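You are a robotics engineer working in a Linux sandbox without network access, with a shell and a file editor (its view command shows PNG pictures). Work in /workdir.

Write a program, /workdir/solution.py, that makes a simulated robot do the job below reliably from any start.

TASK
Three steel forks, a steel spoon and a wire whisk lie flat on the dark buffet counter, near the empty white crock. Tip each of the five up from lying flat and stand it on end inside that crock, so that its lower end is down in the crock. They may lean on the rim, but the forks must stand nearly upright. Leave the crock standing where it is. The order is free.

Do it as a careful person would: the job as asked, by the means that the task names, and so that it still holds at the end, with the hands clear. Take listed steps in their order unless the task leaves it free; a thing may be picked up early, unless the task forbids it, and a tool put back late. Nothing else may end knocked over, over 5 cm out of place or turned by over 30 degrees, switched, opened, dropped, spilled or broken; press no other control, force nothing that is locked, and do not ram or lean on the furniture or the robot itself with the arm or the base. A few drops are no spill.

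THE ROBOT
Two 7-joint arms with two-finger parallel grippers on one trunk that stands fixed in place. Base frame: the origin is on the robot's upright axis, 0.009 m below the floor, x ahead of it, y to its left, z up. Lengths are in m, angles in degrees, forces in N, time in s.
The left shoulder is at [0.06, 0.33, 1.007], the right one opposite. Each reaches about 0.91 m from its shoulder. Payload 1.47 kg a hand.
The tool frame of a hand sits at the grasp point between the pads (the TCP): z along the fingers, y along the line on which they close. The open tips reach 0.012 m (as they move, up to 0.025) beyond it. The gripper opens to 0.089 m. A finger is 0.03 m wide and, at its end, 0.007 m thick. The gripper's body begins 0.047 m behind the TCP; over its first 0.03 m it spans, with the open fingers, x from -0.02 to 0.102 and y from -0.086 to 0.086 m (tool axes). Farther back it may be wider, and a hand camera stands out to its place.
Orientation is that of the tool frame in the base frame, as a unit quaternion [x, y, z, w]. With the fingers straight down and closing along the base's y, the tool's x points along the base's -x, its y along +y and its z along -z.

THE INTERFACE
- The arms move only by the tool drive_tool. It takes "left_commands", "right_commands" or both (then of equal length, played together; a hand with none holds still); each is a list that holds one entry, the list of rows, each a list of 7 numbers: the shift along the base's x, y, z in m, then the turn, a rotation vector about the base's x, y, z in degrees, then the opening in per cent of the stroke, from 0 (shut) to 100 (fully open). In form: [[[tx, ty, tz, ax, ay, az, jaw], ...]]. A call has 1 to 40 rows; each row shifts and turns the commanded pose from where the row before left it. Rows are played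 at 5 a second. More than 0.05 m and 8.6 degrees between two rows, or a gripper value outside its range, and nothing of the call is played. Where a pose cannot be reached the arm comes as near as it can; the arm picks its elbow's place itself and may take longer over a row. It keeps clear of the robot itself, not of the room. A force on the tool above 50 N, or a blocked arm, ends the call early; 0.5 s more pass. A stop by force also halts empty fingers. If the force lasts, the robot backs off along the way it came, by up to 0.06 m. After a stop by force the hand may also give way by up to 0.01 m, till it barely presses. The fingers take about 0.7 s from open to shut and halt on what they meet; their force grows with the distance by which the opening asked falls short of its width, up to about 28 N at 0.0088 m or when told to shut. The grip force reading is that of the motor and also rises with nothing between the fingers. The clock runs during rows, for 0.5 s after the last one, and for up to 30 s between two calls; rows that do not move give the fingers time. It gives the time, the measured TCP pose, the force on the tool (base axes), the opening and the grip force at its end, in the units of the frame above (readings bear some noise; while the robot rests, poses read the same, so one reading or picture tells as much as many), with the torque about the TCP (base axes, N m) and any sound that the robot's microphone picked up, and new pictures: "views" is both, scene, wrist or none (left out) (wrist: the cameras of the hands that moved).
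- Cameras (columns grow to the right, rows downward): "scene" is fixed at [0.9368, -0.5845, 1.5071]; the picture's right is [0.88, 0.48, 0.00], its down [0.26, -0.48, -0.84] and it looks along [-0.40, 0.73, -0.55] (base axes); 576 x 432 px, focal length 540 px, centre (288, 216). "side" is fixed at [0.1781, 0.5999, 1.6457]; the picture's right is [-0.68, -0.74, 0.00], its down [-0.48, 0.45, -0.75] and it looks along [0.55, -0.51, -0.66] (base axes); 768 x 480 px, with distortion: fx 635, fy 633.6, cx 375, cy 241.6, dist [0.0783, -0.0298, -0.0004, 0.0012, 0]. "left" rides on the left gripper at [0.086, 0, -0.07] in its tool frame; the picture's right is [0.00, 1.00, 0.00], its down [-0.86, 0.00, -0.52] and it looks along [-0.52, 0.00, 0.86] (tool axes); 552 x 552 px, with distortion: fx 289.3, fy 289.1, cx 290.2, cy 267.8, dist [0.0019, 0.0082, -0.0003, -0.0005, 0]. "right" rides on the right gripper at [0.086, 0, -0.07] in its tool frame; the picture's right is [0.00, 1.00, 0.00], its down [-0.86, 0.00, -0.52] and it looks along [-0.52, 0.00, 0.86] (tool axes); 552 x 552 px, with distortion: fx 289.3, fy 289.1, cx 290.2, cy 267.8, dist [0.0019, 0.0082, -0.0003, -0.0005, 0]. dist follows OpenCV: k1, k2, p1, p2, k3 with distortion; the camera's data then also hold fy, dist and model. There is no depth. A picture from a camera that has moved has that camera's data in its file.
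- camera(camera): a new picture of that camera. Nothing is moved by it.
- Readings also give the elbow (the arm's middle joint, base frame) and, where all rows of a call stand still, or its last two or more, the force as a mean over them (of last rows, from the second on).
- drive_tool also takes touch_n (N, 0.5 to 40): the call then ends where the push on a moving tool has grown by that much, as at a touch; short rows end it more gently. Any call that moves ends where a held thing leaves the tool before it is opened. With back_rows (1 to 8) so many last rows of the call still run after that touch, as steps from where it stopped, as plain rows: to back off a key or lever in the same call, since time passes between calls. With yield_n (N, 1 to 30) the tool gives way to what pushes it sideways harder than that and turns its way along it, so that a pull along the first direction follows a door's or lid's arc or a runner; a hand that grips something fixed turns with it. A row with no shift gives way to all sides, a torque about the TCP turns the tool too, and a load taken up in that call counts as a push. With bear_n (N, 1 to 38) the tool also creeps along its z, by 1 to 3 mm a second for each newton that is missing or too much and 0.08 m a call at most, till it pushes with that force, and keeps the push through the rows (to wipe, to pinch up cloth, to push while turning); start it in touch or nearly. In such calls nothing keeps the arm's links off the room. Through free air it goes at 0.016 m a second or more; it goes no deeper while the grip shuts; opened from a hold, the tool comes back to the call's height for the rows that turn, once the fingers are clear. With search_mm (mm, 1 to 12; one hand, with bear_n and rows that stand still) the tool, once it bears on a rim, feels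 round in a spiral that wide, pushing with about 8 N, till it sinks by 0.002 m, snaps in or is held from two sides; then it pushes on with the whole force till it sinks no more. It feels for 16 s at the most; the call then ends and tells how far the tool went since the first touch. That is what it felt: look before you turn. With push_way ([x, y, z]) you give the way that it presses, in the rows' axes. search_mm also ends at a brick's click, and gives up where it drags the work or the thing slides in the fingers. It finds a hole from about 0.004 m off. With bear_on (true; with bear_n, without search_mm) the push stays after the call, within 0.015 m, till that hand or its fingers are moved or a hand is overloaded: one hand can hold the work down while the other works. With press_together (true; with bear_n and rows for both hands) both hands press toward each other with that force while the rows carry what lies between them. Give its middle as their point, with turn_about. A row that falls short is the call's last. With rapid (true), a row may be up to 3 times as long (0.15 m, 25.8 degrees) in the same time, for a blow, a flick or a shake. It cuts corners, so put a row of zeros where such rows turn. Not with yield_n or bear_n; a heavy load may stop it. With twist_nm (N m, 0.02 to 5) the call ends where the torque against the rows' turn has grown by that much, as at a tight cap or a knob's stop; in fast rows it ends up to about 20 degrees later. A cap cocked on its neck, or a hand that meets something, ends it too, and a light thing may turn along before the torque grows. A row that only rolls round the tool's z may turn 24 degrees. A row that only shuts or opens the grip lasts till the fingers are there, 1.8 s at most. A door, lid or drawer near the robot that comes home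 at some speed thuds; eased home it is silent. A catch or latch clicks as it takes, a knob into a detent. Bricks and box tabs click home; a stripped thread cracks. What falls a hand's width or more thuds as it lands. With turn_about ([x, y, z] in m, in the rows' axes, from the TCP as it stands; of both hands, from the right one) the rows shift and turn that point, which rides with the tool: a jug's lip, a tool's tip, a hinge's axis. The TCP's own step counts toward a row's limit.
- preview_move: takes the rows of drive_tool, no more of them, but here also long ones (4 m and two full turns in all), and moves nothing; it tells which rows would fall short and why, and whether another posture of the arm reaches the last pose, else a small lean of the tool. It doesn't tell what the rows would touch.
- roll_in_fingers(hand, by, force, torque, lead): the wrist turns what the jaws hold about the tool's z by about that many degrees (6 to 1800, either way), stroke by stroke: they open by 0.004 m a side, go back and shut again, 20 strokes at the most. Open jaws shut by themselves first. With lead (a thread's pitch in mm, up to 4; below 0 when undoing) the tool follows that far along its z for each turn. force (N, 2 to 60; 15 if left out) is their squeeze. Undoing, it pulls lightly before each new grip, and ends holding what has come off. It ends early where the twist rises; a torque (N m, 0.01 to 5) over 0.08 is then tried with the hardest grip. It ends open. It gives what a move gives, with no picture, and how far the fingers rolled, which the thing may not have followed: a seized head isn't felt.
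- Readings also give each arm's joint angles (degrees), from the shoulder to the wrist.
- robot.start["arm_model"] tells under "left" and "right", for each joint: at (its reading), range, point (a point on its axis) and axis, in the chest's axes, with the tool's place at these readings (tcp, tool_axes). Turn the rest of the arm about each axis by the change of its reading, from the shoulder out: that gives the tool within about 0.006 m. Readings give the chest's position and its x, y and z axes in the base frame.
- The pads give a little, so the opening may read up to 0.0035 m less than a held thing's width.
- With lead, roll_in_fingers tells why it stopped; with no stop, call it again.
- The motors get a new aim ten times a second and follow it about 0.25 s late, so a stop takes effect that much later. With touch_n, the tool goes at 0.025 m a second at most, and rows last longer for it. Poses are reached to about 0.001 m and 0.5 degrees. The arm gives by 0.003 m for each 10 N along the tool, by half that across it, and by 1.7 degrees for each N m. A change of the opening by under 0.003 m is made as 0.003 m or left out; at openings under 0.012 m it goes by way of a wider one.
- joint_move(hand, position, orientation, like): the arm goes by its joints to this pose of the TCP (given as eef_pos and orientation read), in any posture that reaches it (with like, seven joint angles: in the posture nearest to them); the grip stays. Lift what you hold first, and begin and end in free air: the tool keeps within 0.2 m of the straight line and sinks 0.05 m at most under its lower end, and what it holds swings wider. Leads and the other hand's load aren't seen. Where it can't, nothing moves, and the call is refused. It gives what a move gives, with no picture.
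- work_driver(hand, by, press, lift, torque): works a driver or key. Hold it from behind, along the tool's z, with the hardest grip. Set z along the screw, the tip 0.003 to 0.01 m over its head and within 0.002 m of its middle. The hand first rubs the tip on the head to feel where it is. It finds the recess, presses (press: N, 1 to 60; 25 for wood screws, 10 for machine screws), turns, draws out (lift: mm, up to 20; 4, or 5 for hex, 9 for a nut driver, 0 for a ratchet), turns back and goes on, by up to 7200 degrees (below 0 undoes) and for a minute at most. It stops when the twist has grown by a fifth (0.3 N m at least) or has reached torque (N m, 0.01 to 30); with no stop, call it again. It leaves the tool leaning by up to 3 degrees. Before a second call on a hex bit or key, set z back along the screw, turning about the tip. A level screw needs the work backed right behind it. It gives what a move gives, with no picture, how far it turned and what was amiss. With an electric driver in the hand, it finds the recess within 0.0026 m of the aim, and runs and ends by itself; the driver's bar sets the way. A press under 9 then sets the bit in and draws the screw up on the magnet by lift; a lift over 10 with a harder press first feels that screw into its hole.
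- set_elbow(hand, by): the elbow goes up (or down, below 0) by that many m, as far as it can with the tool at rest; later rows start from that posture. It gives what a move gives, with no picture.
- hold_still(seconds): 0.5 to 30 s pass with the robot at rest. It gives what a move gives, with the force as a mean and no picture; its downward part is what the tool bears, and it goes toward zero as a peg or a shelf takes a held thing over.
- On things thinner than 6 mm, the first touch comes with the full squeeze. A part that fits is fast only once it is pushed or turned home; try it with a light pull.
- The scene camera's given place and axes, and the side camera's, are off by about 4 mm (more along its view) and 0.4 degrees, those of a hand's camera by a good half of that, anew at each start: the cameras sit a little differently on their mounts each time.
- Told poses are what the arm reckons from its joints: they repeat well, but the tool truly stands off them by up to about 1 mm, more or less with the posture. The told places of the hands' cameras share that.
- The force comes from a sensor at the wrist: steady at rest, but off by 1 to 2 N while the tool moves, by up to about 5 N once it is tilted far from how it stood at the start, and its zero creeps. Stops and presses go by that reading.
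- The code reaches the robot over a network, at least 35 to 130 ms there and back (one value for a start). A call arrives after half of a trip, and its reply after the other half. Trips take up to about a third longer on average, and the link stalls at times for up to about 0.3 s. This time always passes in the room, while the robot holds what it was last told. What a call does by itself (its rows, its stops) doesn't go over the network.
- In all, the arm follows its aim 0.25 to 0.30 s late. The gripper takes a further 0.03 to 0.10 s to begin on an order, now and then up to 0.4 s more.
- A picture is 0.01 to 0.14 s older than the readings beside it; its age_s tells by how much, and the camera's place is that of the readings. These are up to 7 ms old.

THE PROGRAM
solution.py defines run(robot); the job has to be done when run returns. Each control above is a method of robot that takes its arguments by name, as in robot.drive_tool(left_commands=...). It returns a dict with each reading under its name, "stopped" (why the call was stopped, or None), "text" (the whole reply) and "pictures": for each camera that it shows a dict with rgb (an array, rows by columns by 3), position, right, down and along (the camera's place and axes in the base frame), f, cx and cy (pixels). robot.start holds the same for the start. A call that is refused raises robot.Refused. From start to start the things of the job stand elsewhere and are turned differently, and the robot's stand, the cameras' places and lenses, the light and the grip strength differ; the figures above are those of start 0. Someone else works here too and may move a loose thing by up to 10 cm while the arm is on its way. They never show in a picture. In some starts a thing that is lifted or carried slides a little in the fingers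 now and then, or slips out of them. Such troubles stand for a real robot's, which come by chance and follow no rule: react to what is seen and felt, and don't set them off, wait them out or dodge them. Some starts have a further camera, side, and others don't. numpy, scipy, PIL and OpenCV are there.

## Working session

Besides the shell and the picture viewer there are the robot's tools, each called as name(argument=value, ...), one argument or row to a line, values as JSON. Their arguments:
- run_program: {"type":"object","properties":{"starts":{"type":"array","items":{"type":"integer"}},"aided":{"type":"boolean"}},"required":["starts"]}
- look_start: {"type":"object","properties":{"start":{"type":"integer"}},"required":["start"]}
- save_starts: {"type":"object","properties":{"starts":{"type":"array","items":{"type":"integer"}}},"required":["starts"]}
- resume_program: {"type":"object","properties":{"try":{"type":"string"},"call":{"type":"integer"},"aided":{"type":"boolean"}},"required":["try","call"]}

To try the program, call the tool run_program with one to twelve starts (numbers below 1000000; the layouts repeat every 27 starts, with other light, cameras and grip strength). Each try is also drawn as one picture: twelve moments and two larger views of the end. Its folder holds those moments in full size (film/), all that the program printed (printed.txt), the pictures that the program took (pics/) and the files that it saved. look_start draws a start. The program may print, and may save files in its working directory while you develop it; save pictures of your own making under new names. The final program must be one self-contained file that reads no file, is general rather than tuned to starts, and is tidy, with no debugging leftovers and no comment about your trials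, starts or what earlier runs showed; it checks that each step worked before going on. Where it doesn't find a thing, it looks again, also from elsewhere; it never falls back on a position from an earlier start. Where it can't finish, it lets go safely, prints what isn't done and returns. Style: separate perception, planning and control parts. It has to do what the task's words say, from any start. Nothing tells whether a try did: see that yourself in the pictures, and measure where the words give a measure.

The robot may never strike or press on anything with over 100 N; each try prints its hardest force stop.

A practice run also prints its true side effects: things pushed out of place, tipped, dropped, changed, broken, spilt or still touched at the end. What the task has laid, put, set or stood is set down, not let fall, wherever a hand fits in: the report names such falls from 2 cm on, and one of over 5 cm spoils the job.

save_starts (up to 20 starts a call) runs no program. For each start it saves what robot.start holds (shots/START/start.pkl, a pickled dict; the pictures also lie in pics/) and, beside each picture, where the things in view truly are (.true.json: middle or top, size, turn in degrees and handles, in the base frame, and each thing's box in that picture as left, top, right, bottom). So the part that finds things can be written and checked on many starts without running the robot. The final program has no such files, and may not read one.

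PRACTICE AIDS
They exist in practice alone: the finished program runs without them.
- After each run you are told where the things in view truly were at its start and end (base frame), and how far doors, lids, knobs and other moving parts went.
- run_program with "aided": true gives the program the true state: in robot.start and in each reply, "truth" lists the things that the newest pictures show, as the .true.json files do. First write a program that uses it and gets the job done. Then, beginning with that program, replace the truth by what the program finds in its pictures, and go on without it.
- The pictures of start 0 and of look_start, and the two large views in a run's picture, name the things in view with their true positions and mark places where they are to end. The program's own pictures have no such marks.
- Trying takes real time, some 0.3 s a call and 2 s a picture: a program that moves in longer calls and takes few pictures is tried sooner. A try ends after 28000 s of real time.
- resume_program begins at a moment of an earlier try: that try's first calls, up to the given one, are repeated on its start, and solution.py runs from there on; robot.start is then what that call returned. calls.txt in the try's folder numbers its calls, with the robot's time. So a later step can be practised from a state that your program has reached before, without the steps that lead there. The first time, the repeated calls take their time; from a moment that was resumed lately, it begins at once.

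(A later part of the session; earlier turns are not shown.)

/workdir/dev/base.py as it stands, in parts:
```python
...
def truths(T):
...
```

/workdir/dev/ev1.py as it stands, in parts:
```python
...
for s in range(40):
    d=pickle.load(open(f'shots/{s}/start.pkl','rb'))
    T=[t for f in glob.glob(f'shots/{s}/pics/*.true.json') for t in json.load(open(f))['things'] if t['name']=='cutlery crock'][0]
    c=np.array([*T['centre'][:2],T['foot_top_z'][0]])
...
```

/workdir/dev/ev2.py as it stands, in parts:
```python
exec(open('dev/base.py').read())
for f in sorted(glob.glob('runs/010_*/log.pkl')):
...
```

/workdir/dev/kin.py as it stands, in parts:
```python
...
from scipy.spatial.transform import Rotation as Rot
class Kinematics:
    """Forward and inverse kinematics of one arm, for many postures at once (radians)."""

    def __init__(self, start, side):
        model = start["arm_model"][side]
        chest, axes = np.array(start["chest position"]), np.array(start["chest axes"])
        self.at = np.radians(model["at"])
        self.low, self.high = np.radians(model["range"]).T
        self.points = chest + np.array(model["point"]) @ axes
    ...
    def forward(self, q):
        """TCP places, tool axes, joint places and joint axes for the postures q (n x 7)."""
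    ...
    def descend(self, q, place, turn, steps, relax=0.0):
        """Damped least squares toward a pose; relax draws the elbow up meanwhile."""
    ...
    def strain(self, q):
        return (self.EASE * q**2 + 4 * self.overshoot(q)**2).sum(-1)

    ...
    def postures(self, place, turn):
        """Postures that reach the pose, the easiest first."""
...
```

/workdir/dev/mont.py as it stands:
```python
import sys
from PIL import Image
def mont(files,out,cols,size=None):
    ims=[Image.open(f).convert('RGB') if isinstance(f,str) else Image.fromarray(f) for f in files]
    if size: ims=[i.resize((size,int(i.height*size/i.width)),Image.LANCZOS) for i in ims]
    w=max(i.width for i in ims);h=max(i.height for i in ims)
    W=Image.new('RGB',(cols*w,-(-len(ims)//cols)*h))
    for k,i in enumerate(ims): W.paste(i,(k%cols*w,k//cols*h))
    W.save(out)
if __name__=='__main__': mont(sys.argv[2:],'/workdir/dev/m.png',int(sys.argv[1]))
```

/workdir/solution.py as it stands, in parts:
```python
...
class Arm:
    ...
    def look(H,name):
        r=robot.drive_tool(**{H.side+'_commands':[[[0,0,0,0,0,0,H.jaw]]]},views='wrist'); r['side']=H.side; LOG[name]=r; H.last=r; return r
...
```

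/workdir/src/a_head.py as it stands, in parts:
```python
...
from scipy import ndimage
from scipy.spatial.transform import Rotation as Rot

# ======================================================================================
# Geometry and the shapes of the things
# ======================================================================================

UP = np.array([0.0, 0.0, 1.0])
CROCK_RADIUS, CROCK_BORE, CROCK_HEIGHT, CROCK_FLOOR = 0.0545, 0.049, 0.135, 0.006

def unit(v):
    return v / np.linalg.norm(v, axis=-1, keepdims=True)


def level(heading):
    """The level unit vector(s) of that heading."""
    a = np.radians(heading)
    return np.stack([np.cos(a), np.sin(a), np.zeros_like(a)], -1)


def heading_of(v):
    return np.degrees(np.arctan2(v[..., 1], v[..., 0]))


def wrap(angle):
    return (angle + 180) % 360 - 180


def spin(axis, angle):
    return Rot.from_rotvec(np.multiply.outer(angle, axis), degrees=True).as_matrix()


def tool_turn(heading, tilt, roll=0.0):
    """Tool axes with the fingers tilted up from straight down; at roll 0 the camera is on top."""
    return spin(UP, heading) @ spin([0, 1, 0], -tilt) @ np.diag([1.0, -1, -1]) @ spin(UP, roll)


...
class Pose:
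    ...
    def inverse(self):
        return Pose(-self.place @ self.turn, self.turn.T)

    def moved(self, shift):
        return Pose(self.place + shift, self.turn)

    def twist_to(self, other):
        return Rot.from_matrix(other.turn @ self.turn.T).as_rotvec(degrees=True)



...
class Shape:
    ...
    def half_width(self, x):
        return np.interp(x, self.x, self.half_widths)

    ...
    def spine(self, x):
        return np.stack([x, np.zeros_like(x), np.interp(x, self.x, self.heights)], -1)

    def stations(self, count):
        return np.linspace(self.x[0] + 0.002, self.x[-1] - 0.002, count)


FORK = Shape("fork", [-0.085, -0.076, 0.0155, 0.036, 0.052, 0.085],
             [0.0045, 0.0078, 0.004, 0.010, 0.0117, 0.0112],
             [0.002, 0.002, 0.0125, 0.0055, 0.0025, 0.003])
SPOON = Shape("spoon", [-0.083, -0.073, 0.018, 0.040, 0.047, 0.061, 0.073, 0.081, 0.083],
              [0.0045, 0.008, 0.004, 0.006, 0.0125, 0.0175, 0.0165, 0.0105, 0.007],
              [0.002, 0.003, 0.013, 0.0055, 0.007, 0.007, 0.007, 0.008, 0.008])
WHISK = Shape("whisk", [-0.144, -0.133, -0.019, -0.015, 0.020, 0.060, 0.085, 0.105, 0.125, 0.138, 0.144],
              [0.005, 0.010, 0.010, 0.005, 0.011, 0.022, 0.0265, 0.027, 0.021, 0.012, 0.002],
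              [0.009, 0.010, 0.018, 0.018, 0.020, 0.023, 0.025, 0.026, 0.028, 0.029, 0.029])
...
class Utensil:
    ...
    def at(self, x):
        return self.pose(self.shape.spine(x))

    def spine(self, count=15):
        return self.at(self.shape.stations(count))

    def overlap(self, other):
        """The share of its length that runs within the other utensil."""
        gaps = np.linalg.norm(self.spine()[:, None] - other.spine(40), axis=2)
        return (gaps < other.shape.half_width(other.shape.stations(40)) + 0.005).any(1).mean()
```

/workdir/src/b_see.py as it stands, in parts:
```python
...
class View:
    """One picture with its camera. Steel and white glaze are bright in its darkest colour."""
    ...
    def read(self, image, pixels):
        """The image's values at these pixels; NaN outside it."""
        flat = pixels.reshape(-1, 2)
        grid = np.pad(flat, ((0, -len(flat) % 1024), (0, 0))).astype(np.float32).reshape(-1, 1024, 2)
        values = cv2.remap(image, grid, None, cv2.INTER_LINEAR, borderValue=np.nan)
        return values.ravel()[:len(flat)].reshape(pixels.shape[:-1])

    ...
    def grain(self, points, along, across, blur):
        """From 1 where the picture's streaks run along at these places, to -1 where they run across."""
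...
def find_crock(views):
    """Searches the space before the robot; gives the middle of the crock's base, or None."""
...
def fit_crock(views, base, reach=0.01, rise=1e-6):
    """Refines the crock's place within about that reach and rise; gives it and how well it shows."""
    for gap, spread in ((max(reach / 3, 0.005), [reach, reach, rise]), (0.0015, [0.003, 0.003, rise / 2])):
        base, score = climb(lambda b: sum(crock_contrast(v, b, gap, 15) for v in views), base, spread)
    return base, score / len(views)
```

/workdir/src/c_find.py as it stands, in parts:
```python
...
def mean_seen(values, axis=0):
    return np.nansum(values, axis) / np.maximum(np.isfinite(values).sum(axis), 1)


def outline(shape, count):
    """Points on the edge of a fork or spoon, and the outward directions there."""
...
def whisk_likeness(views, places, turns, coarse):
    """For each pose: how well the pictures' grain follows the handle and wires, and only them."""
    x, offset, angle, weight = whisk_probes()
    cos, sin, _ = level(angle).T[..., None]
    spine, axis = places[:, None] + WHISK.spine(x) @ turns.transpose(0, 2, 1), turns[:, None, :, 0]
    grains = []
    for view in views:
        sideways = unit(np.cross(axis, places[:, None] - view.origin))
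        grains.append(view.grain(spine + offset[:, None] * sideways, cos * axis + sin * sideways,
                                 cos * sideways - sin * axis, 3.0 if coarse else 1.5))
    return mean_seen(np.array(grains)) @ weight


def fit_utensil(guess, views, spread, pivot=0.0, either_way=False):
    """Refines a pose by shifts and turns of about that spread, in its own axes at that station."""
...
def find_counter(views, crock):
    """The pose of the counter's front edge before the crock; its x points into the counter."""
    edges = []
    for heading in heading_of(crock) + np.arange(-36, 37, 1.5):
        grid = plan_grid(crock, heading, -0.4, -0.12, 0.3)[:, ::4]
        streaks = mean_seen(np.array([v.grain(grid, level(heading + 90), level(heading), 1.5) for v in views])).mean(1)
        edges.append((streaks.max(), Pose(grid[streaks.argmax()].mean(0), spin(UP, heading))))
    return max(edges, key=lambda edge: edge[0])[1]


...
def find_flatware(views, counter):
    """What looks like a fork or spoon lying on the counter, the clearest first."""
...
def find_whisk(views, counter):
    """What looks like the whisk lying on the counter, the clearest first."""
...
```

```bash
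cd /workdir && python3 - <<'E'
s=open('/workdir/src/c_find.py').read()
s=s.replace('''        streaks = mean_seen(np.array([v.grain(grid, level(heading + 90), level(heading), 1.5) for v in views])).mean(1)
''','''        grains = [v.grain(grid, level(heading + 90), level(heading), 1.5) for v in views]
        streaks = np.nan_to_num(np.fmin.reduce(grains)).mean(1)
''')
open('/workdir/src/c_find.py','w').write(s)
k=open('/workdir/dev/kin.py').read()
k=k[k.index('class Kinematics'):]
open('/workdir/src/e_kin.py','w').write('''
# ======================================================================================
# Planning
# ======================================================================================

'''+k+'\n')
E
cat > src/f_plan.py <<'E'

def hand_balls(opening):
    """The gripper as rows of x, y, z and radius in the tool's axes."""
    pad = opening / 2
    balls = [(0.09, 0, -0.08, 0.026), (0.06, 0, -0.115, 0.02), (-0.043, 0, -0.098, 0.023)]
    balls += [(0, 0, z, 0.042) for z in (-0.11, -0.15, -0.19, -0.23, -0.27)]
    for side in (-1, 1):
        balls += [(x, side * (pad + 0.004), 0.02, 0.004) for x in (-0.011, 0, 0.011)]
        balls += [(x, side * (pad + 0.006), z, 0.006) for x in (-0.009, 0.009) for z in (0.006, -0.01)]
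        balls += [(0, side * (pad + 0.016), -0.03, 0.016), (0, side * (0.035 + pad / 2), -0.055, 0.02),
                  (0, side * 0.02, -0.075, 0.034)]
    return np.array(balls)


def utensil_balls(utensil):
    """The utensil as rows of x, y, z and radius."""
    if utensil.shape is WHISK:
        x = WHISK.stations(24)
        return np.column_stack([utensil.at(x), WHISK.half_width(x)])
    points = utensil.pose(outline(utensil.shape, 20)[0])
    return np.column_stack([points, np.full(len(points), 0.0015)])


def carried(balls, pose):
    return np.column_stack([pose(balls[:, :3]), balls[:, 3]])


@dataclass
class Scene:
    """What is known of the room. Whatever is on the counter behind the crock counts as a wall."""
    counter: Pose
    crock: np.ndarray
    lying: list
    standing: list
    idle_hand: np.ndarray

    def gap(self, balls, lying=True):
        """The least gap between these balls and the things of the scene."""
        centres, radii = balls[:, :3], balls[:, 3]
        x, y, z = ((centres - self.crock) @ self.counter.turn).T
        beside = np.maximum(np.hypot(x, y) - CROCK_RADIUS, CROCK_BORE - np.hypot(x, y))
        gaps = [np.hypot(beside.clip(0), (z - CROCK_HEIGHT).clip(0)), np.where(z > 0.1, 0.125 - x, 1)]
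        others = np.vstack([self.idle_hand] + [utensil_balls(u) for u in self.standing + self.lying * lying])
        gaps.append((cdist(centres, others[:, :3]) - others[:, 3]).min(1))
        return (np.min(gaps + [z] * lying, 0) - radii).min()


@dataclass
class Grasp:
    tool: Pose
    held: Utensil  # in the tool's axes
    station: float  # where along the utensil the fingers hold it
    opening: float
    posture: np.ndarray = None  # with the tool at HOVER above its pose

    @property
    def foot(self):
        """The station of the end that goes down."""
        return -np.sign(self.station) * self.held.shape.x[-1]

    def balls(self):
        width = 2 * self.held.shape.half_width(self.station)
        return np.vstack([hand_balls(width), utensil_balls(self.held)])


@dataclass
class Insertion:
    slot: tuple
    way_in: list  # tool poses from above the rim to the crock's floor
    way_out: list
    posture: np.ndarray  # at the first pose


HOVER = 0.06
FINGER_CORNER = np.array([-0.015, 0.0, 0.024])
# Places in the crock: bearing from the far side toward the left, and the foot's distance from the middle.
SLOTS = {SPOON: [(-55, 0.022), (-70, 0.022)], WHISK: [(40, -0.006), (65, -0.006)],
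         FORK: [(118, 0.029), (-118, 0.029), (180, 0.029)]}


class Planner:
    """Chooses grasps, places in the crock and ways between them that one arm can do."""

    def __init__(self, kinematics, scene):
        self.arm, self.scene = kinematics, scene

    @property
    def outward(self):
        return heading_of(self.scene.crock - self.arm.shoulder)

    def posture_for(self, poses, near):
        """A posture for the first pose from which the arm can follow the others, or None."""
        first = self.arm.postures(poses[0].place, poses[0].turn)
        q, cost = first, self.arm.strain(first) + 0.1 * ((first - near) ** 2).sum(1)
        for pose in poses[1:] if len(first) else []:
            after, error = self.arm.descend(q, pose.place, pose.turn, 15)
            q, cost = after, cost + np.where(error < 5e-4, self.arm.strain(after) / len(poses), np.inf)
        return first[cost.argmin()] if np.isfinite(cost).any() else None

    def flatware_grasps(self, utensil):
        """The fingertips' low corners pinch one end against the counter, pointing to the other."""
        for end, tilt, skew in itertools.product((-1, 1), (45, 38, 52), (0, -10, 10, -20, 20)):
            station = end * (utensil.shape.x[-1] - 0.017)
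            heading = heading_of(-end * utensil.pose.turn[:, 0])
            spot = utensil.pose([station, 0, 0])
            square, tool = (Pose(spot - turn @ FINGER_CORNER, turn)
                            for turn in (tool_turn(heading, tilt), tool_turn(heading + skew, tilt)))
            cost = abs(wrap(heading - self.outward)) / 30 + abs(tilt - 45) / 10 + abs(skew) / 8
            opening = 2 * utensil.shape.half_width(station) + 0.018
            yield cost, Grasp(tool, Utensil(utensil.shape, square.inverse() @ utensil.pose), station, opening)

    def whisk_grasps(self, whisk):
        """The fingers take the cone of wires from above, so that the handle can hang down."""
        for way, tilt, cant, station in itertools.product((1, -1), range(-20, 31, 10), (0, -15, 15), (0.04, 0.07)):
            axis = whisk.pose.turn[:, 0]
            heading = heading_of(way * axis)
            turn = spin(axis, cant) @ tool_turn(heading, tilt)
            tool = Pose(whisk.at(station) - 0.008 * turn[:, 2], turn)
            cost = abs(wrap(heading - self.outward)) / 90 + abs(tilt) / 20 + abs(cant) / 8 + station / 0.03
            opening = 2 * WHISK.half_width(station + 0.015) + 0.022
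            yield cost, Grasp(tool, Utensil(WHISK, tool.inverse() @ whisk.pose), station, opening)

    def grasp(self, utensil, near):
        """The best grasp from which the utensil can also be stood in the crock, or None."""
        choices = self.whisk_grasps(utensil) if utensil.shape is WHISK else self.flatware_grasps(utensil)
        rest = replace(self.scene, lying=[], standing=[u for u in self.scene.standing + self.scene.lying
                                                       if u is not utensil])
        for _, grasp in sorted(choices, key=lambda choice: choice[0]):
            poses = [grasp.tool.moved(HOVER * UP), grasp.tool]
            if all(rest.gap(carried(hand_balls(grasp.opening), pose), False) > 0.001 for pose in poses):
                grasp.posture = self.posture_for(poses, near)
                if grasp.posture is not None and self.insertion(grasp, grasp.posture):
                    return grasp
        return None

    @staticmethod
    def upright(grasp, foot, heading, toward=0.0, lean=0.0):
        """The tool's pose with the utensil on that foot, leaning that way, and the fingers on that heading."""
        low, high = grasp.held.at(grasp.foot), grasp.held.at(-grasp.foot)
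        turn = Rot.align_vectors([UP, level(heading)], [unit(high - low), UP], [1e4, 1])[0].as_matrix()
        turn = spin(level(toward + 90), lean) @ turn
        return Pose(foot - turn @ low, turn)

    def resting_lean(self, grasp, foot, heading, toward):
        """How far the utensil leans that way until it is about to touch the crock's wall."""
        for lean in np.arange(0, 30, 0.5):
            balls = carried(utensil_balls(grasp.held), self.upright(grasp, foot - self.scene.crock, heading, toward, lean))
            x, y, _, radius = balls[balls[:, 2] < CROCK_HEIGHT + 0.004].T
            if (np.hypot(x, y) + radius).max() > CROCK_BORE - 0.002:
                break
        return lean

    def insertion(self, grasp, near, taken=()):
        """The best way to stand the held utensil in a free place in the crock, or None."""
        shape = grasp.held.shape
        on_tines = shape is FORK and grasp.foot > 0
        hand = hand_balls(2 * shape.half_width(grasp.station) + 0.008)
        for slot in SLOTS[shape]:
            bearing, radius = slot
            foot = self.scene.crock + radius * level(self.outward + bearing) + CROCK_FLOOR * UP
            ideal = np.clip(wrap(bearing + 180), -40, 40) if shape is FORK else 0
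            for swing, ease in sorted(itertools.product(range(-40, 41, 10), (0, 3)),
                                      key=lambda c: abs(c[0] - ideal) + 8 * c[1]):
                heading = self.outward + swing
                toward = heading + 180 if on_tines else self.outward + bearing
                lean = self.resting_lean(grasp, foot, heading, toward) - ease
                seated = self.upright(grasp, foot, heading, toward, lean)
                back = seated.moved(-0.06 * seated.turn[:, 2])
                way_out = [back, back.moved(0.04 * UP - 0.04 * level(self.outward))]
                if (self.scene.gap(carried(utensil_balls(grasp.held), seated), False) < 0
                        or any(self.scene.gap(carried(hand, p), False) < 0.003 for p in [seated] + way_out)):
                    continue
                for tilt_back in (0, 8, 16):
                    way_in = [self.upright(grasp, foot + (CROCK_HEIGHT + 0.01) * UP, heading, self.outward, -tilt_back),
                              self.upright(grasp, foot + 0.06 * UP, heading, toward, lean / 3),
                              seated.moved(0.012 * UP), seated]
                    if all(self.scene.gap(carried(grasp.balls(), pose), False) > 0.002 for pose in way_in[:2]):
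                        posture = self.posture_for(way_in + way_out, near)
                        if posture is not None:
                            self.dbg = (slot, swing, ease, lean, tilt_back)
                            return Insertion(slot, way_in, way_out, posture)
        return None

    def route(self, start, goal, balls):
        """Postures that lead from start to goal without touching anything, or None.

        The joints turn evenly while the middle of the hand's load goes straight and its lowest
        point changes height evenly; where that is blocked the way bulges up or toward the robot.
        """
        def swept(q):
            tcp, tool, joints, _ = self.arm.forward(q)
            forearm = np.linspace(joints[:, 3], joints[:, 5], 5, axis=1)
            return tcp, tool, tcp[:, None] + balls[:, :3] @ tool.transpose(0, 2, 1), forearm

        def gaps(q):
            radii = np.append(balls[:, 3], [0.06] * 5)
            return [self.scene.gap(np.column_stack([c, radii])) for c in np.concatenate(swept(q)[2:], 1)]

        needed = min(0.012, *gaps(np.array([start, goal]))) - 0.003
        for up, back in ((0, 0), (0.03, 0), (0.01, 0.05), (0.08, 0.04), (0.05, 0.1), (0.15, 0.1)):
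            count = max(int(np.abs(goal - start).max() / 1.0) + 1, 3 if up else 1)
            q, share = np.linspace(start, goal, count + 1), np.linspace(0, 1, count + 1)[:, None]
            tcp, tool, centres, _ = swept(q)
            anchor = np.column_stack([centres[..., :2].mean(1), (centres[..., 2] - balls[:, 3]).min(1)])
            wanted = np.linspace(anchor[0], anchor[-1], count + 1)
            wanted += np.sin(np.pi * share) * (up * UP - back * level(self.outward))
            q[1:-1] = self.arm.descend(q, tcp + wanted - anchor, tool, 10)[0][1:-1]
            if min(gaps(np.linspace(q[:-1], q[1:], 24 // count).reshape(-1, 7))) > needed:
                self.dbg = (up, back, count)
                return q[1:]
        return None

E
sed -i 's/^from scipy.spatial.transform/from scipy.spatial.distance import cdist\nfrom scipy.spatial.transform/' src/a_head.py
cat > dev/pl.py <<'E'
exec(open('dev/base.py').read())
def load(s):
    d=pickle.load(open(f'shots/{s}/start.pkl','rb')); T={}
    for f in glob.glob(f'shots/{s}/pics/*.true.json'):
        for t in json.load(open(f))['things']: T[(t['name'],tuple(t.get('centre',())))]=t
    T=list(T.values()); C,U=truths(T)
    h=heading_of(np.array([t['axis'] for t in T if 'dispenser knob' in t['name']][0]))
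    k=min((Kinematics(d,n) for n in('left','right')),key=lambda k:np.linalg.norm(k.shoulder-C))
    U.sort(key=lambda u:[SPOON,WHISK,FORK].index(u.shape))
    return Planner(k,Scene(Pose(C-0.25*level(h),spin(UP,h)),C,U,[],np.array([[9,9,9,0.1]])))
if __name__=='__main__':
  for s in (map(int,sys.argv[1:]) if sys.argv[1:] else range(27)):
    P=load(s); sc=P.scene; print('layout',s,round(np.linalg.norm((sc.crock-P.arm.shoulder)[:2]),3))
    near=P.arm.postures(sc.counter.place+0.22*UP,tool_turn(P.outward,45))[0]
    for u in list(sc.lying):
        t=time.time(); g=P.grasp(u,near)
        if g is None: print('   ',u.shape.name,'NONE',round(time.time()-t,1)); sc.lying.remove(u); continue
        sc.lying.remove(u)
        I=P.insertion(g,g.posture); dbg=P.dbg
        z=g.tool.turn[:,2]; x=g.tool.turn[:,0]
        print('   ',u.shape.name[0],f'st {g.station:.3f} hd {wrap(heading_of(x)-P.outward):.0f} tilt {np.degrees(np.arcsin(x[2])):.0f} skew {wrap(2*(heading_of(x)-heading_of(u.pose.turn[:,0])))/2:.0f} cant {np.degrees(np.arcsin(g.tool.turn[2,1])):.0f}',dbg[0][0],*dbg[1:],np.degrees(I.posture).round().astype(int),round(time.time()-t,1))
        sc.standing.append(Utensil(u.shape,I.way_in[-1]@g.held.pose))
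E
python3 dev/pl.py
```

```text
Traceback (most recent call last):
  File "/workdir/dev/pl.py", line 13, in <module>
    P=load(s); sc=P.scene; print('layout',s,round(np.linalg.norm((sc.crock-P.arm.shoulder)[:2]),3))
  File "/workdir/dev/pl.py", line 7, in load
    h=heading_of(np.array([t['axis'] for t in T if 'dispenser knob' in t['name']][0]))
                          ~~~~~~~~~~~~~~~~~~~~~~~~~~~~~~~~~~~~~~~~~~~~~~~~~~~~~~~^^^
IndexError: list index out of range
```

```bash
cd /workdir && python3 - <<'E'
s=open('dev/pl.py').read()
s=s.replace("""h=heading_of(np.array([t['axis'] for t in T if 'dispenser knob' in t['name']][0]))""","""h=[-3,-3,-3,-2,-39,-5,-4,7,-47,6,-4,5,-3,-3,-51,6,6,6,4,6,6,-4,-5,-1,-4,6,0][s%27]""")
open('dev/pl.py','w').write(s)
E
time python3 dev/pl.py 0 1 4 9 17
```

```text
layout 0 0.863
    s st -0.066 hd 38 tilt 38 skew 0 cant 0 -55 -10 3 6.0 8 [ 20  40  -3  61  27  20 150] 0.9
    w st 0.040 hd 49 tilt 0 skew 0 cant 0 40 -20 3 17.0 0 [ 5 47 27 51 73 12 87] 0.6
    f st -0.068 hd 16 tilt 45 skew 0 cant 0 118 -20 3 3.0 8 [  8  39   7  54  23  40 141] 0.5
    f st -0.068 hd 15 tilt 45 skew 0 cant 0 -118 20 3 3.0 8 [  28   39   -7   54  -23   40 -141] 0.7
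    f st -0.068 hd 15 tilt 45 skew 0 cant 0 180 0 0 5.5 0 [ 28  49 -30  35  28  54 172] 0.5
layout 1 0.804
    s st -0.066 hd 21 tilt 45 skew 0 cant 0 -55 -30 0 10.0 0 [  8  47   9  37  22  58 139] 0.2
    w st 0.040 hd 29 tilt 0 skew 0 cant 0 40 -30 0 20.0 0 [-1 33 19 72 94 31 72] 0.2
    f st 0.068 hd 15 tilt 45 skew 0 cant 0 118 -40 0 4.0 8 [ -1  33  11  61  37  53 113] 0.1
    f st -0.068 hd 14 tilt 45 skew 0 cant 0 -118 40 0 5.5 8 [  35   32  -10   62  -38   53 -112] 0.3
    f st -0.068 hd -9 tilt 45 skew 0 cant 0 180 0 0 5.5 0 [ 44  30 -39  72  29  40 165] 0.5
layout 4 0.731
    s st 0.066 hd -34 tilt 45 skew 0 cant 0 -55 -30 3 5.0 0 [   9   26   -5   66  -26   54 -136] 0.2
    w st 0.040 hd -54 tilt 19 skew -5 cant -15 40 -30 0 20.0 0 [ 13  44   5  76  48 -66 -44] 0.5
    f st -0.068 hd 38 tilt 45 skew 0 cant 0 118 -40 0 5.5 0 [  19   25   -8   67  -36   62 -118] 0.1
    f st -0.068 hd -39 tilt 45 skew 0 cant 0 -118 40 0 5.5 0 [-18  25   7  67  36  62 118] 0.3
    f st -0.068 hd -39 tilt 45 skew 0 cant 0 180 -10 0 5.5 0 [  -7   10   10   92  -18   35 -157] 0.6
layout 9 0.741
    s st -0.066 hd 9 tilt 45 skew 0 cant 0 -55 -30 0 10.0 0 [ -6  25   8  73  31  46 130] 0.1
    w st 0.040 hd 11 tilt 0 skew 0 cant 0 40 0 0 20.0 0 [  6  21   0 105   1 -32  -1] 0.1
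    f st -0.068 hd 23 tilt 45 skew 0 cant 0 118 -40 0 5.5 0 [-13  27   8  67  35  60 117] 0.1
    f st -0.068 hd 11 tilt 45 skew 0 cant 0 -118 40 0 5.5 0 [  24   27   -8   67  -36   60 -117] 0.3
    f st -0.068 hd 11 tilt 45 skew 0 cant 0 180 -10 0 5.5 0 [ 13  12 -11  92  20  33 156] 0.6
layout 17 0.698
    s st 0.066 hd 4 tilt 45 skew 0 cant 0 -55 -30 3 5.0 0 [ -8  18   5  79  29  50 133] 0.2
    w st 0.040 hd -16 tilt 0 skew 0 cant 0 40 -30 0 20.0 0 [ -12   30   -9   83  -73  -55 -115] 0.2
    f st -0.068 hd 10 tilt 45 skew 0 cant 0 118 -40 0 5.5 0 [-17  17   6  79  39  60 114] 0.1
    f st -0.068 hd 8 tilt 45 skew 0 cant 0 -118 40 0 5.5 0 [  19   17   -5   79  -39   60 -114] 0.3
    f st -0.068 hd 8 tilt 45 skew 0 cant 0 180 -10 0 5.5 0 [  3   3  -4 102  17  32 157] 0.5
real	0m8.814s
user	0m8.917s
sys	0m0.058s
```

```bash
cd /workdir && python3 - <<'E'
s=open('src/f_plan.py').read()
s=s.replace("SPOON: [(-55, 0.022), (-70, 0.022)]","SPOON: [(-55, 0.018), (-70, 0.018)]").replace("FORK: [(118, 0.029), (-118, 0.029), (180, 0.029)]","FORK: [(120, 0.026), (-120, 0.026), (180, 0.026)]").replace("(40, -0.006), (65, -0.006)","(40, -0.003), (65, -0.003)")
s=s.replace('''    def route(self''','''    def at_crock(self, ahead, left, up):
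        return self.scene.crock + spin(UP, self.outward) @ [ahead, left, up]

    def tipping_poses(self, grasp, heading):
        """Poses with the held utensil on end just over the counter, near where it lay."""
        left = (grasp.tool(grasp.held.pose.place) - self.scene.crock) @ level(self.outward + 90)
        return [self.upright(grasp, self.at_crock(ahead, side, up), heading)
                for up in (0.03, 0.075) for ahead in (-0.12, -0.16) for side in (np.clip(left, -0.08, 0.15), -0.08)]

    def showing_poses(self, grasp, heading):
        """Poses with the held utensil beside the rim, where the dark counter is behind it."""
        return [self.upright(grasp, self.at_crock(-0.07, 0, CROCK_HEIGHT + 0.015) + 0.08 * level(heading + side),
                             heading, self.outward, -lean) for lean in (0, 10) for side in (-90, -130, 130)]

    def route(self''')
open('src/f_plan.py','w').write(s)
E
cat > src/g_act.py <<'E'

# ======================================================================================
# Control
# ======================================================================================

class Trouble(Exception):
    """A step did not work."""


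class Arm:
    STROKE = 0.0887

    def __init__(self, robot, side):
        self.robot, self.side, self.reply, self.jaw = robot, side, robot.start, 100.0
        self.kinematics = Kinematics(robot.start, side)

    @property
    def tool(self):
        return Pose(np.array(self.reply[f"{self.side}_eef_pos"]),
                    Rot.from_quat(self.reply[f"{self.side}_orientation"]).as_matrix())

    @property
    def posture(self):
        return np.radians(self.reply[f"{self.side}_joint angles"])

    @property
    def width(self):
        return self.reply[f"{self.side}_grip_width"]

    def play(self, rows, **options):
        """Plays the rows; gives the reason if they were stopped."""
        for first in range(0, len(rows), 40):
            chunk = np.array(rows[first:first + 40], float).tolist()
            self.reply = self.robot.drive_tool(**{f"{self.side}_commands": [chunk]}, **options)
            if self.reply["stopped"]:
                break
        return self.reply["stopped"]

    def drive(self, poses, step=0.015, **options):
        """Goes straight from pose to pose; gives the reason if it was stopped."""
        rows = []
        for start, end in zip([self.tool] + poses, poses):
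            shift, twist = end.place - start.place, start.twist_to(end)
            count = int(max(np.linalg.norm(shift) / step, np.linalg.norm(twist) / 5)) + 1
            rows += [[*shift / count, *twist / count, self.jaw]] * count
        return self.play(rows, **options)

    def set_opening(self, opening, settle=0, **options):
        before, self.jaw = self.jaw, min(100.0, 100 * opening / self.STROKE)
        self.play([[0] * 6 + [jaw] for jaw in [before] * settle + [self.jaw] * 3], **options)

    def swing(self, posture):
        tcp, turn, _, _ = self.kinematics.forward(posture[None])
        try:
            self.reply = self.robot.joint_move(hand=self.side, position=tcp[0].tolist(),
                                               orientation=Rot.from_matrix(turn[0]).as_quat().tolist(),
                                               like=np.degrees(posture).tolist())
        except self.robot.Refused as refusal:
            raise Trouble(f"the {self.side} arm could not move: {refusal}") from None
        if self.reply["stopped"]:
            raise Trouble(self.reply["stopped"])

    def swing_to(self, pose):
        """Goes by the joints to a pose in free air."""
        postures = self.kinematics.postures(pose.place, pose.turn)
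        if not len(postures):
            raise Trouble(f"the {self.side} arm does not reach its lookout")
        self.swing(min(postures, key=lambda q: self.kinematics.strain(q) + 0.3 * ((q - self.posture) ** 2).sum()))

    def view(self):
        self.play([[0] * 6 + [self.jaw]], views="wrist")
        return View(self.reply["pictures"][self.side], self.tool, self.width)


class Job:
    """Stands the utensils in the crock with one arm, while the other one watches from the side."""

    WANTED = [SPOON, WHISK, FORK, FORK, FORK]

    def __init__(self, robot):
        self.robot = robot
        self.arms = [Arm(robot, "left"), Arm(robot, "right")]
        self.arm = self.watcher = self.scene = self.planner = None
        self.touched = False

    def locate_crock(self):
        views = [View(self.robot.start["pictures"]["scene"])]
        for inward in (20, -15, 50):
            for arm in self.arms:
                side = np.sign(arm.kinematics.shoulder[1])
                arm.swing_to(Pose(arm.kinematics.shoulder + [0.39, 0, 0.27], tool_turn(-side * inward, 45)))
                views.append(arm.view())
            crock = find_crock(views)
            if crock is not None:
                return crock
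        raise Trouble("the crock was not found")

    def take_up_stations(self):
        crock = self.locate_crock()
        self.arm, self.watcher = sorted(self.arms, key=lambda arm: np.linalg.norm(arm.kinematics.shoulder - crock))
        ahead = heading_of(crock)
        side = np.sign(self.watcher.kinematics.shoulder[1])
        self.watcher.swing_to(Pose(crock + spin(UP, ahead) @ [-0.33, side * 0.4, 0.42], tool_turn(ahead - side * 55, 65)))
        self.scene = Scene(Pose(crock - 0.25 * level(ahead), spin(UP, ahead)), crock, [], [],
                           carried(hand_balls(Arm.STROKE) + [0, 0, 0, 0.04], self.watcher.tool))
        self.planner = Planner(self.arm.kinematics, self.scene)

    def travel(self, poses, grasp=None, posture=None):
        """Goes through free air to the first of these poses that it finds a way to."""
        balls = hand_balls(self.arm.width) if grasp is None else grasp.balls()
        for pose in poses:
            if self.scene.gap(carried(balls, pose)) < (0.01 if posture is None else 0):
                continue
            goal = self.planner.posture_for([pose], self.arm.posture) if posture is None else posture
            route = None if goal is None else self.planner.route(self.arm.posture, goal, balls)
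            if route is not None:
                for step in route:
                    self.arm.swing(step)
                return
        raise Trouble("no free way was found for the arm")

    def survey(self, shift=0.0):
        """Looks over the counter from three places, and finds the crock and what lies round it."""
        scene, views = self.scene, []
        self.arm.set_opening(Arm.STROKE)
        for left, tilt in ((0.2, 38), (0.0, 48), (-0.16, 38)):
            turn = tool_turn(self.planner.outward, tilt)
            self.travel([Pose(scene.counter([-0.02 - back, left + shift, 0.22]), turn) for back in (0, 0.05, 0.1)])
            views.append(self.arm.view())
        scene.crock, _ = fit_crock(views, scene.crock, 0.01, 1e-6 if self.touched else 0.01)
        scene.counter = find_counter(views, scene.crock)
        whisks = [u for u in find_whisk(views, scene.counter)[:1] if u.score > 0.58]
        flatware = [u for u in find_flatware(views, scene.counter) if u.score > 0.6]
        scene.lying = whisks + [u for u in flatware if all(u.overlap(whisk) < 0.35 for whisk in whisks)]
        for utensil in scene.lying:
            utensil.pose.place[2] = scene.crock[2]

    def set_counter_height(self, height):
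        self.touched = True
        for place in [self.scene.crock, self.scene.counter.place] + [u.pose.place for u in self.scene.lying]:
            place[2] = height

    def aim(self, utensil, grasp):
        """Brings the open fingers close over the utensil and corrects the grasp by a last look."""
        self.travel([grasp.tool.moved(HOVER * UP)], posture=grasp.posture)
        self.arm.set_opening(grasp.opening)
        if utensil.shape is not WHISK and self.arm.drive([grasp.tool.moved(0.022 * UP)], touch_n=5):
            raise Trouble("something is in the way of the fingers")
        seen = fit_utensil(utensil, [self.arm.view()], LYING)
        if seen.score < 0.45:
            raise Trouble(f"the {utensil.shape.name} is no longer where it was")
        seen.pose.place[2] = utensil.pose.place[2]
        grasp.tool = seen.pose @ utensil.pose.inverse() @ grasp.tool
        utensil.pose = seen.pose

    def pinch(self, utensil, grasp):
        """Feels for the counter on both sides of a fork or spoon and shuts the fingers along it."""
        inland = self.scene.counter.inverse()(grasp.tool(FINGER_CORNER))[0] > 0.02
        touch = (self.arm.drive([grasp.tool.moved(0.018 * UP), grasp.tool.moved(0.009 * UP)], 0.003, touch_n=3)
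                 or self.arm.drive([grasp.tool.moved(-(0.02 if inland else 0.008) * UP)], 0.001, touch_n=1.5))
        above = self.arm.tool.place[2] - grasp.tool.place[2]
        if above > 0.009:
            raise Trouble("the fingers came down on something")
        if touch and inland and not self.touched:
            self.set_counter_height(self.scene.crock[2] + above)
        self.arm.set_opening(0, **({"settle": 3, "bear_n": 2} if touch else {}))
        sunk = grasp.tool(FINGER_CORNER)[2] - grasp.tool.place[2] + self.arm.tool.place[2] - self.scene.crock[2]
        grasp.held.pose = grasp.held.pose.moved(-min(sunk, 0) * UP @ grasp.tool.turn)

    def pick(self, utensil):
        grasp = self.planner.grasp(utensil, self.arm.posture)
        if grasp is None:
            raise Trouble(f"no grasp was found for the {utensil.shape.name}")
        try:
            self.aim(utensil, grasp)
            if utensil.shape is not WHISK:
                self.pinch(utensil, grasp)
            elif self.arm.drive([grasp.tool.moved(0.05 * UP), grasp.tool], touch_n=3):
                raise Trouble("the fingers came down on something")
            else:
                self.arm.set_opening(0)
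            self.arm.drive([self.arm.tool.moved(0.004 * UP)], 0.002)
            if abs(self.arm.width / (2 * utensil.shape.half_width(grasp.station)) - 1.05) > 0.35:
                self.arm.set_opening(grasp.opening)
                raise Trouble(f"the fingers missed the {utensil.shape.name}")
        except Trouble:
            self.arm.drive([grasp.tool.moved(HOVER * UP)])
            raise
        self.scene.lying.remove(utensil)
        stopped = self.arm.drive([grasp.tool.moved(0.035 * UP)], 0.008)
        if stopped:
            raise Trouble(stopped)
        return grasp

    def inspect(self, grasp):
        """Sees how the utensil sits in the fingers now, and where the crock is."""
        views = [self.arm.view(), self.watcher.view()]
        shape, tool = grasp.held.shape, self.arm.tool
        seen = fit_utensil(Utensil(shape, tool @ grasp.held.pose), views if shape is WHISK else views[:1],
                           np.array([0.005, 0.002, 0.002, 3, 5, 2]), grasp.station, either_way=True)
        grasp.held = Utensil(shape, tool.inverse() @ seen.pose, seen.score)
        self.scene.crock, score = fit_crock(views, self.scene.crock)
        self.dbg = score

    def stand(self, utensil):
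        grasp = self.pick(utensil)
        plan = self.planner.insertion(grasp, self.arm.posture)
        if plan is None:
            raise Trouble("no free place was found in the crock")
        heading = heading_of(plan.way_in[0].turn[:, 2])
        self.travel(self.planner.tipping_poses(grasp, heading), grasp)
        self.travel(self.planner.showing_poses(grasp, heading), grasp)
        self.inspect(grasp)
        plan = self.planner.insertion(grasp, self.arm.posture)
        if plan is None:
            raise Trouble("no free place was found in the crock")
        self.travel(plan.way_in[:1], grasp, plan.posture)
        stopped = self.arm.drive(plan.way_in[1:-1], 0.005, touch_n=2.5)
        if stopped:
            raise Trouble(stopped)
        self.arm.drive([plan.way_in[-1].moved(-0.012 * UP)], 0.001, touch_n=1.0)
        standing = Utensil(utensil.shape, self.arm.tool @ grasp.held.pose)
        self.arm.set_opening(self.arm.width + (0.025 if utensil.shape is WHISK else 0.009))
        self.arm.drive(plan.way_out, 0.01)
        self.scene.standing.append(standing)
        self.confirm(standing)

    def confirm(self, standing):
        self.arm.view(), self.watcher.view()

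    def work(self):
        self.take_up_stations()
        self.survey()
        for attempt in range(8):
            if not self.scene.lying:
                break
            try:
                self.stand(min(self.scene.lying, key=lambda u: self.WANTED.index(u.shape)))
            except Trouble as trouble:
                print(f"Trying again: {trouble}")
                if self.arm.jaw == 0 and self.arm.width > 0.004:
                    return
                self.survey()
        self.survey()


def run(robot):
    Job(robot).work()
E
cat > dev/z_log.py <<'E'

# ---- dev logging ----
import pickle, traceback, time
_REC=[]; _T={}
def _truth():
    T=_T.get('t',[]); return '; '.join(f"{t['name'][:2]} {t['centre']} y{t['yaw']:.0f} t{t['tilt']} {t['foot_top_z']}" for t in T if t['name'] in('fork','spoon','whisk') and (t['tilt']>2 or t['foot_top_z'][1]>0.93))
class _Spy:
    def __init__(s,r): s.r=r; s.start=r.start; s.Refused=r.Refused
    def __getattr__(s,n):
        def f(**k):
            r=getattr(s.r,n)(**k); _T['n']=_T.get('n',0)+1
            if 'truth' in r: _T['t']=r['truth']
            side=k.get('hand') or k.get('camera') or ('left' if 'left_commands' in k else 'right')
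            if r.get('pictures'): r['side']=side; _REC.append(('pic',_T['n'],r))
            if side+'_eef_pos' in r: print('     ',_T['n'],n[:5],side[0],{a:b for a,b in k.items() if a in('touch_n','bear_n','views')},'t',r['time'],r[side+'_eef_pos'],'F',r[side+'_force'],'w',r[side+'_grip_width'],'q',np.round(r[side+'_joint angles']).astype(int).tolist(),np.round(np.array(k['like'])-r[side+'_joint angles']).astype(int).tolist() if 'like' in k and np.abs(np.array(k['like'])-r[side+'_joint angles']).max()>3 else '',(r['stopped'] or '')[:90])
            return r
        return f
def _wrap(cls,name,after=None):
    old=getattr(cls,name)
    def new(self,*a,**k):
        try:
            r=old(self,*a,**k)
        finally:
            if cls is Job: _REC.append((name,_T.get('n'),_state(self,a)))
        if after: print('#',name,after(self,r,*a))
        return r
    setattr(cls,name,new)
def _u(u): return (u.shape.name,u.pose.place.copy(),u.pose.turn.copy(),u.score)
def _state(j,a):
    s=j.scene; g=[x for x in a if isinstance(x,Grasp)]
    return dict(crock=s.crock.copy(),counter=(s.counter.place.copy(),s.counter.turn),lying=[_u(u) for u in s.lying],standing=[_u(u) for u in s.standing],held=[(_u(Utensil(x.held.shape,j.arm.tool@x.held.pose,x.held.score)),x.station) for x in g],truth=_T.get('t'),outward=j.planner.outward)
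def _d(u): return f"{u.shape.name[0]} {np.round(u.pose.place,3).tolist()} {heading_of(u.pose.turn[:,0]):.0f} s{u.score:.2f}"
_wrap(Job,'survey',lambda j,r,*a:f"crock {np.round(j.scene.crock,4)} edge {np.round(j.scene.counter.inverse()(j.scene.crock)[0],3)} {heading_of(j.scene.counter.turn[:,0]):.0f} "+' | '.join(map(_d,j.scene.lying)))
_wrap(Job,'aim',lambda j,r,u,g:_d(u))
def _pk(j,g,u): _T['held']=g.held.pose; return f"{u.shape.name} st {g.station:.3f} w {j.arm.width} z0 {j.scene.crock[2]:.4f}"
_wrap(Job,'pick',_pk)
def _in(j,r,g):
    d=_T['held'].inverse()@g.held.pose; c=g.held.shape.spine(g.station)
    return f"score {g.held.score:.2f} shift {np.round((d(c)-c)*1000)} turn {np.round(Rot.from_matrix(d.turn).as_rotvec(degrees=True))} centre {np.round(j.arm.tool(g.held.pose([0,0,0.027 if g.held.shape is WHISK else 0.007])),3)} crock {np.round(j.scene.crock,4)} T {_truth()}"
_wrap(Job,'inspect',_in)
_wrap(Job,'confirm',lambda j,r,*a:f"{r} T {_truth()}")
def run(robot):
    spy=_Spy(robot); _REC.append(('start',0,robot.start))
    try: _run(spy)
    except Exception: print('# CRASH',traceback.format_exc())
    pickle.dump(_REC,open('log.pkl','wb'))
    print('\n'*3000)
E
cat > dev/b.sh <<'E'
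#!/bin/bash
cd /workdir; cat src/*.py > solution.py
if [ "$1" != final ]; then echo "_run=run" >> solution.py; cat dev/z_log.py >> solution.py; fi
python3 -m py_compile solution.py && wc -l solution.py; python3 -m pyflakes solution.py 2>/dev/null
E
chmod +x dev/b.sh; dev/b.sh
```

```text
996 solution.py
```

run_program(
  starts=[9,16,4,0],
  aided=true,
)

```text
start 9: the program ran to its end; ended at 172 s after 86 calls; force stops 0; side effects: crock fork8 is still touched; picture: runs/011_start9/film.png
truly, at the start (base frame, m): fork middle [0.623, 0.153, 0.849], turned 18.0 degrees; fork middle [0.618, 0.242, 0.849], turned 6.0 degrees; fork middle [0.611, 0.312, 0.849], turned 6.0 degrees; spoon middle [0.697, 0.038, 0.849], turned 4.0 degrees; cutlery crock middle [0.798, 0.261, 0.91], turned 6.0 degrees; whisk middle [0.651, 0.417, 0.869], turned 6.0 degrees
truly, at the end (base frame, m): fork middle [0.623, 0.153, 0.849], turned 18.0 degrees; crock top [0.797, 0.261, 0.848], turned 6.0 degrees; fork middle [0.618, 0.242, 0.849], turned 6.0 degrees; fork middle [0.611, 0.311, 0.886], turned 8.0 degrees; spoon middle [0.815, 0.232, 0.929], turned 132.0 degrees; cutlery crock middle [0.798, 0.261, 0.91], turned 6.0 degrees; whisk middle [0.819, 0.279, 0.978], turned 23.0 degrees; cereal cabinet drawer middle [0.77, 0.286, 0.702], slid to 0.0 (shut 0.0, open 0.4); serving tongs middle [0.624, -0.204, 0.885], turned -80.0 degrees; bread loaf middle [0.732, -0.287, 0.906], turned -81.0 degrees; bread loaf middle [0.715, -0.112, 0.906], turned -81.0 degrees; butter portion middle [0.971, -0.374, 1.189], turned -85.0 degrees; bread board middle [0.674, -0.204, 0.856], turned -80.0 degrees; oat rings dispenser knob middle [0.925, 0.434, 1.042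], turned to -0.0 degrees (shut 0.0, open 360.0); granola dispenser knob middle [0.944, 0.245, 1.042], turned to -0.0 degrees (shut 0.0, open 360.0)
truly, parts that move: milk jug lid turns from 0 (shut) to 85 (open) degrees: -0 at the start, -0 to -0 on the way, -0 at the end; oat rings dispenser knob turns from 0 (shut) to 360 (open) degrees: -0 at the start, -0 to -0 on the way, -0 at the end; granola dispenser knob turns from 0 (shut) to 360 (open) degrees: -0 at the start, -0 to -0 on the way, -0 at the end; cereal-side toaster cancel button slides from 0 (shut) to 2 (open) mm: -0 at the start, -0 to -0 on the way, -0 at the end; cereal cabinet drawer slides from 0 (shut) to 400 (open) mm: 0 at the start, 0 to 0 on the way, 0 at the end; cereal-side toaster browning dial turns from 0 (shut) to 250 (open) degrees: 100 at the start, 100 to 100 on the way, 100 at the end; cereal-side toaster lever slides from 0 (shut) to 76 (open) mm: -0 at the start, -0 to -0 on the way, -0 at the end; granola dispenser lid turns from 0 (shut) to 88 (open) degrees: -0 at the start, -0 to -0 on the way, -0 at the end

start 16: the program ran to its end; ended at 217 s after 111 calls; force stops 0; side effects: crock fork8 is still touched; picture: runs/011_start16/film.png
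truly, at the start (base frame, m): fork middle [0.631, 0.235, 0.861], turned -168.0 degrees; fork middle [0.606, 0.287, 0.86], turned 6.0 degrees; fork middle [0.598, 0.357, 0.86], turned 6.0 degrees; spoon middle [0.656, 0.12, 0.861], turned -168.0 degrees; cutlery crock middle [0.785, 0.308, 0.922], turned 6.0 degrees; whisk middle [0.655, 0.507, 0.881], turned 39.0 degrees; serving tongs middle [0.617, -0.158, 0.897], turned -80.0 degrees; bread loaf middle [0.706, -0.066, 0.918], turned -81.0 degrees; bread board middle [0.666, -0.159, 0.868], turned -80.0 degrees
truly, at the end (base frame, m): fork middle [0.631, 0.235, 0.861], turned -168.0 degrees; crock top [0.785, 0.308, 0.86], turned 7.0 degrees; fork middle [0.756, 0.339, 0.944], turned -42.0 degrees; fork middle [0.604, 0.348, 0.894], turned -7.0 degrees; spoon middle [0.795, 0.3, 0.927], turned -95.0 degrees; cutlery crock middle [0.785, 0.308, 0.922], turned 7.0 degrees; whisk middle [0.803, 0.33, 0.989], turned 29.0 degrees; cereal cabinet drawer middle [0.719, 0.328, 0.714], slid to 0.0386 (shut 0.0, open 0.4); serving tongs middle [0.617, -0.158, 0.897], turned -80.0 degrees; butter portion middle [0.966, -0.325, 1.201], turned -84.0 degrees; bread loaf middle [0.726, -0.24, 0.918], turned -81.0 degrees; bread loaf middle [0.706, -0.066, 0.918], turned -81.0 degrees; bread board middle [0.666, -0.159, 0.868], turned -80.0 degrees; peanut butter portion middle [0.975, -0.385, 1.202], turned -82.0 degrees; oat rings dispenser knob middle [0.91, 0.483, 1.054], turned to -0.0 degrees (shut 0.0, open 360.0); granola dispenser knob middle [0.931, 0.294, 1.054], turned to -0.0 degrees (shut 0.0, open 360.0)
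truly, parts that move: cereal cabinet drawer slides from 0 (shut) to 400 (open) mm: 38.6 at the start, 38.6 to 38.6 on the way, 38.6 at the end; granola dispenser knob turns from 0 (shut) to 360 (open) degrees: -0 at the start, -0 to -0 on the way, -0 at the end; cereal-side toaster cancel button slides from 0 (shut) to 2 (open) mm: -0 at the start, -0 to -0 on the way, -0 at the end; cereal-side toaster browning dial turns from 0 (shut) to 250 (open) degrees: 100 at the start, 100 to 100 on the way, 100 at the end; cereal-side toaster lever slides from 0 (shut) to 76 (open) mm: -0 at the start, -0 to -0 on the way, -0 at the end; granola dispenser lid turns from 0 (shut) to 88 (open) degrees: -0 at the start, -0 to -0 on the way, -0 at the end; oat rings dispenser knob turns from 0 (shut) to 360 (open) degrees: -0 at the start, -0 to -0 on the way, -0 at the end; oat rings dispenser lid turns from 0 (shut) to 88 (open) degrees: -0 at the start, -0 to -0 on the way, -0 at the end

start 4: the program ran to its end; ended at 273 s after 137 calls; force stops 0; side effects: none; picture: runs/011_start4/film.png
truly, at the start (base frame, m): fork middle [0.553, -0.325, 0.866], turned 38.0 degrees; fork middle [0.651, -0.214, 0.866], turned -39.0 degrees; fork middle [0.695, -0.16, 0.866], turned -39.0 degrees; spoon middle [0.647, -0.417, 0.867], turned 146.0 degrees; cutlery crock middle [0.791, -0.328, 0.927], turned -39.0 degrees; whisk middle [0.807, -0.125, 0.886], turned -48.0 degrees
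truly, at the end (base frame, m): fork middle [0.553, -0.325, 0.866], turned 38.0 degrees; fork middle [0.651, -0.214, 0.866], turned -39.0 degrees; fork middle [0.695, -0.16, 0.866], turned -39.0 degrees; spoon middle [0.802, -0.441, 0.873], turned 132.0 degrees; cutlery crock middle [0.791, -0.328, 0.927], turned -39.0 degrees; whisk middle [0.807, -0.125, 0.886], turned -48.0 degrees; bread loaf middle [0.47, -0.533, 0.924], turned -126.0 degrees; serving tongs middle [0.341, -0.534, 0.903], turned -125.0 degrees; bread board middle [0.376, -0.57, 0.874], turned -125.0 degrees; cereal-side toaster browning dial middle [0.547, -0.632, 0.898], turned to 100.0 degrees (shut 0.0, open 250.0); bread loaf middle [0.359, -0.67, 0.924], turned -126.0 degrees; granola dispenser knob middle [0.884, -0.442, 1.06], turned to 0.0 degrees (shut 0.0, open 360.0); apple middle [1.011, 0.286, 1.081], turned -65.0 degrees; cereal-side toaster lever middle [0.661, -0.686, 0.982], slid to -0.0 (shut 0.0, open 0.076)
truly, parts that move: chafing dish heat dial turns from 0 (shut) to 120 (open) degrees: 0 at the start, 0 to 0 on the way, 0 at the end; chafing dish lid turns from 0 (shut) to 68 (open) degrees: -0 at the start, -0 to -0 on the way, -0 at the end; granola dispenser knob turns from 0 (shut) to 360 (open) degrees: -0 at the start, -0 to -0 on the way, 0 at the end; cereal cabinet drawer slides from 0 (shut) to 400 (open) mm: 0 at the start, 0 to 0 on the way, 0 at the end; cereal-side toaster browning dial turns from 0 (shut) to 250 (open) degrees: 100 at the start, 100 to 100 on the way, 100 at the end; cereal-side toaster lever slides from 0 (shut) to 76 (open) mm: -0 at the start, -0 to -0 on the way, -0 at the end; cereal-side toaster cancel button slides from 0 (shut)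 to 2 (open) mm: -0 at the start, -0 to -0 on the way, -0 at the end; milk jug lid turns from 0 (shut) to 85 (open) degrees: -0 at the start, -0 to -0 on the way, -0 at the end

start 0: the program ran to its end; ended at 291 s after 129 calls; force stops 0; side effects: none; picture: runs/011_start0/film.png
truly, at the start (base frame, m): fork middle [0.743, -0.01, 0.866], turned -2.0 degrees; fork middle [0.702, 0.076, 0.866], turned -3.0 degrees; fork middle [0.706, 0.146, 0.866], turned -3.0 degrees; spoon middle [0.725, -0.112, 0.866], turned 20.0 degrees; cutlery crock middle [0.882, 0.067, 0.927], turned -3.0 degrees; whisk middle [0.762, 0.301, 0.886], turned -149.0 degrees
truly, at the end (base frame, m): fork middle [0.743, -0.01, 0.866], turned -2.0 degrees; fork middle [0.702, 0.076, 0.866], turned -3.0 degrees; fork middle [0.843, 0.081, 0.949], turned -17.0 degrees; spoon middle [0.895, 0.033, 0.947], turned 102.0 degrees; cutlery crock middle [0.882, 0.067, 0.927], turned -3.0 degrees; whisk middle [0.914, 0.091, 1.006], turned 11.0 degrees; bread loaf middle [0.743, -0.288, 0.923], turned -90.0 degrees; serving tongs middle [0.639, -0.365, 0.902], turned -89.0 degrees; bread board middle [0.688, -0.374, 0.873], turned -89.0 degrees; cereal-side toaster cancel button middle [0.869, -0.263, 0.897], slid to -0.0 (shut 0.0, open 0.002); cereal-side toaster browning dial middle [0.862, -0.323, 0.897], turned to 100.0 degrees (shut 0.0, open 250.0); bread loaf middle [0.733, -0.464, 0.923], turned -90.0 degrees; granola dispenser knob middle [1.024, 0.029, 1.059], turned to -0.0 degrees (shut 0.0, open 360.0)
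truly, parts that move: milk jug lid turns from 0 (shut) to 85 (open) degrees: -0 at the start, -0 to -0 on the way, -0 at the end; oat rings dispenser knob turns from 0 (shut) to 360 (open) degrees: -0 at the start, -0 to -0 on the way, -0 at the end; granola dispenser knob turns from 0 (shut) to 360 (open) degrees: -0 at the start, -0 to -0 on the way, -0 at the end; cereal cabinet drawer slides from 0 (shut) to 400 (open) mm: 0 at the start, 0 to 0 on the way, 0 at the end; cereal-side toaster cancel button slides from 0 (shut) to 2 (open) mm: -0 at the start, -0 to -0 on the way, -0 at the end; cereal-side toaster browning dial turns from 0 (shut) to 250 (open) degrees: 100 at the start, 100 to 100 on the way, 100 at the end; cereal-side toaster lever slides from 0 (shut) to 76 (open) mm: -0 at the start, -0 to -0 on the way, -0 at the end; granola dispenser lid turns from 0 (shut) to 88 (open) degrees: -0 at the start, -0 to -0 on the way, -0 at the end
```

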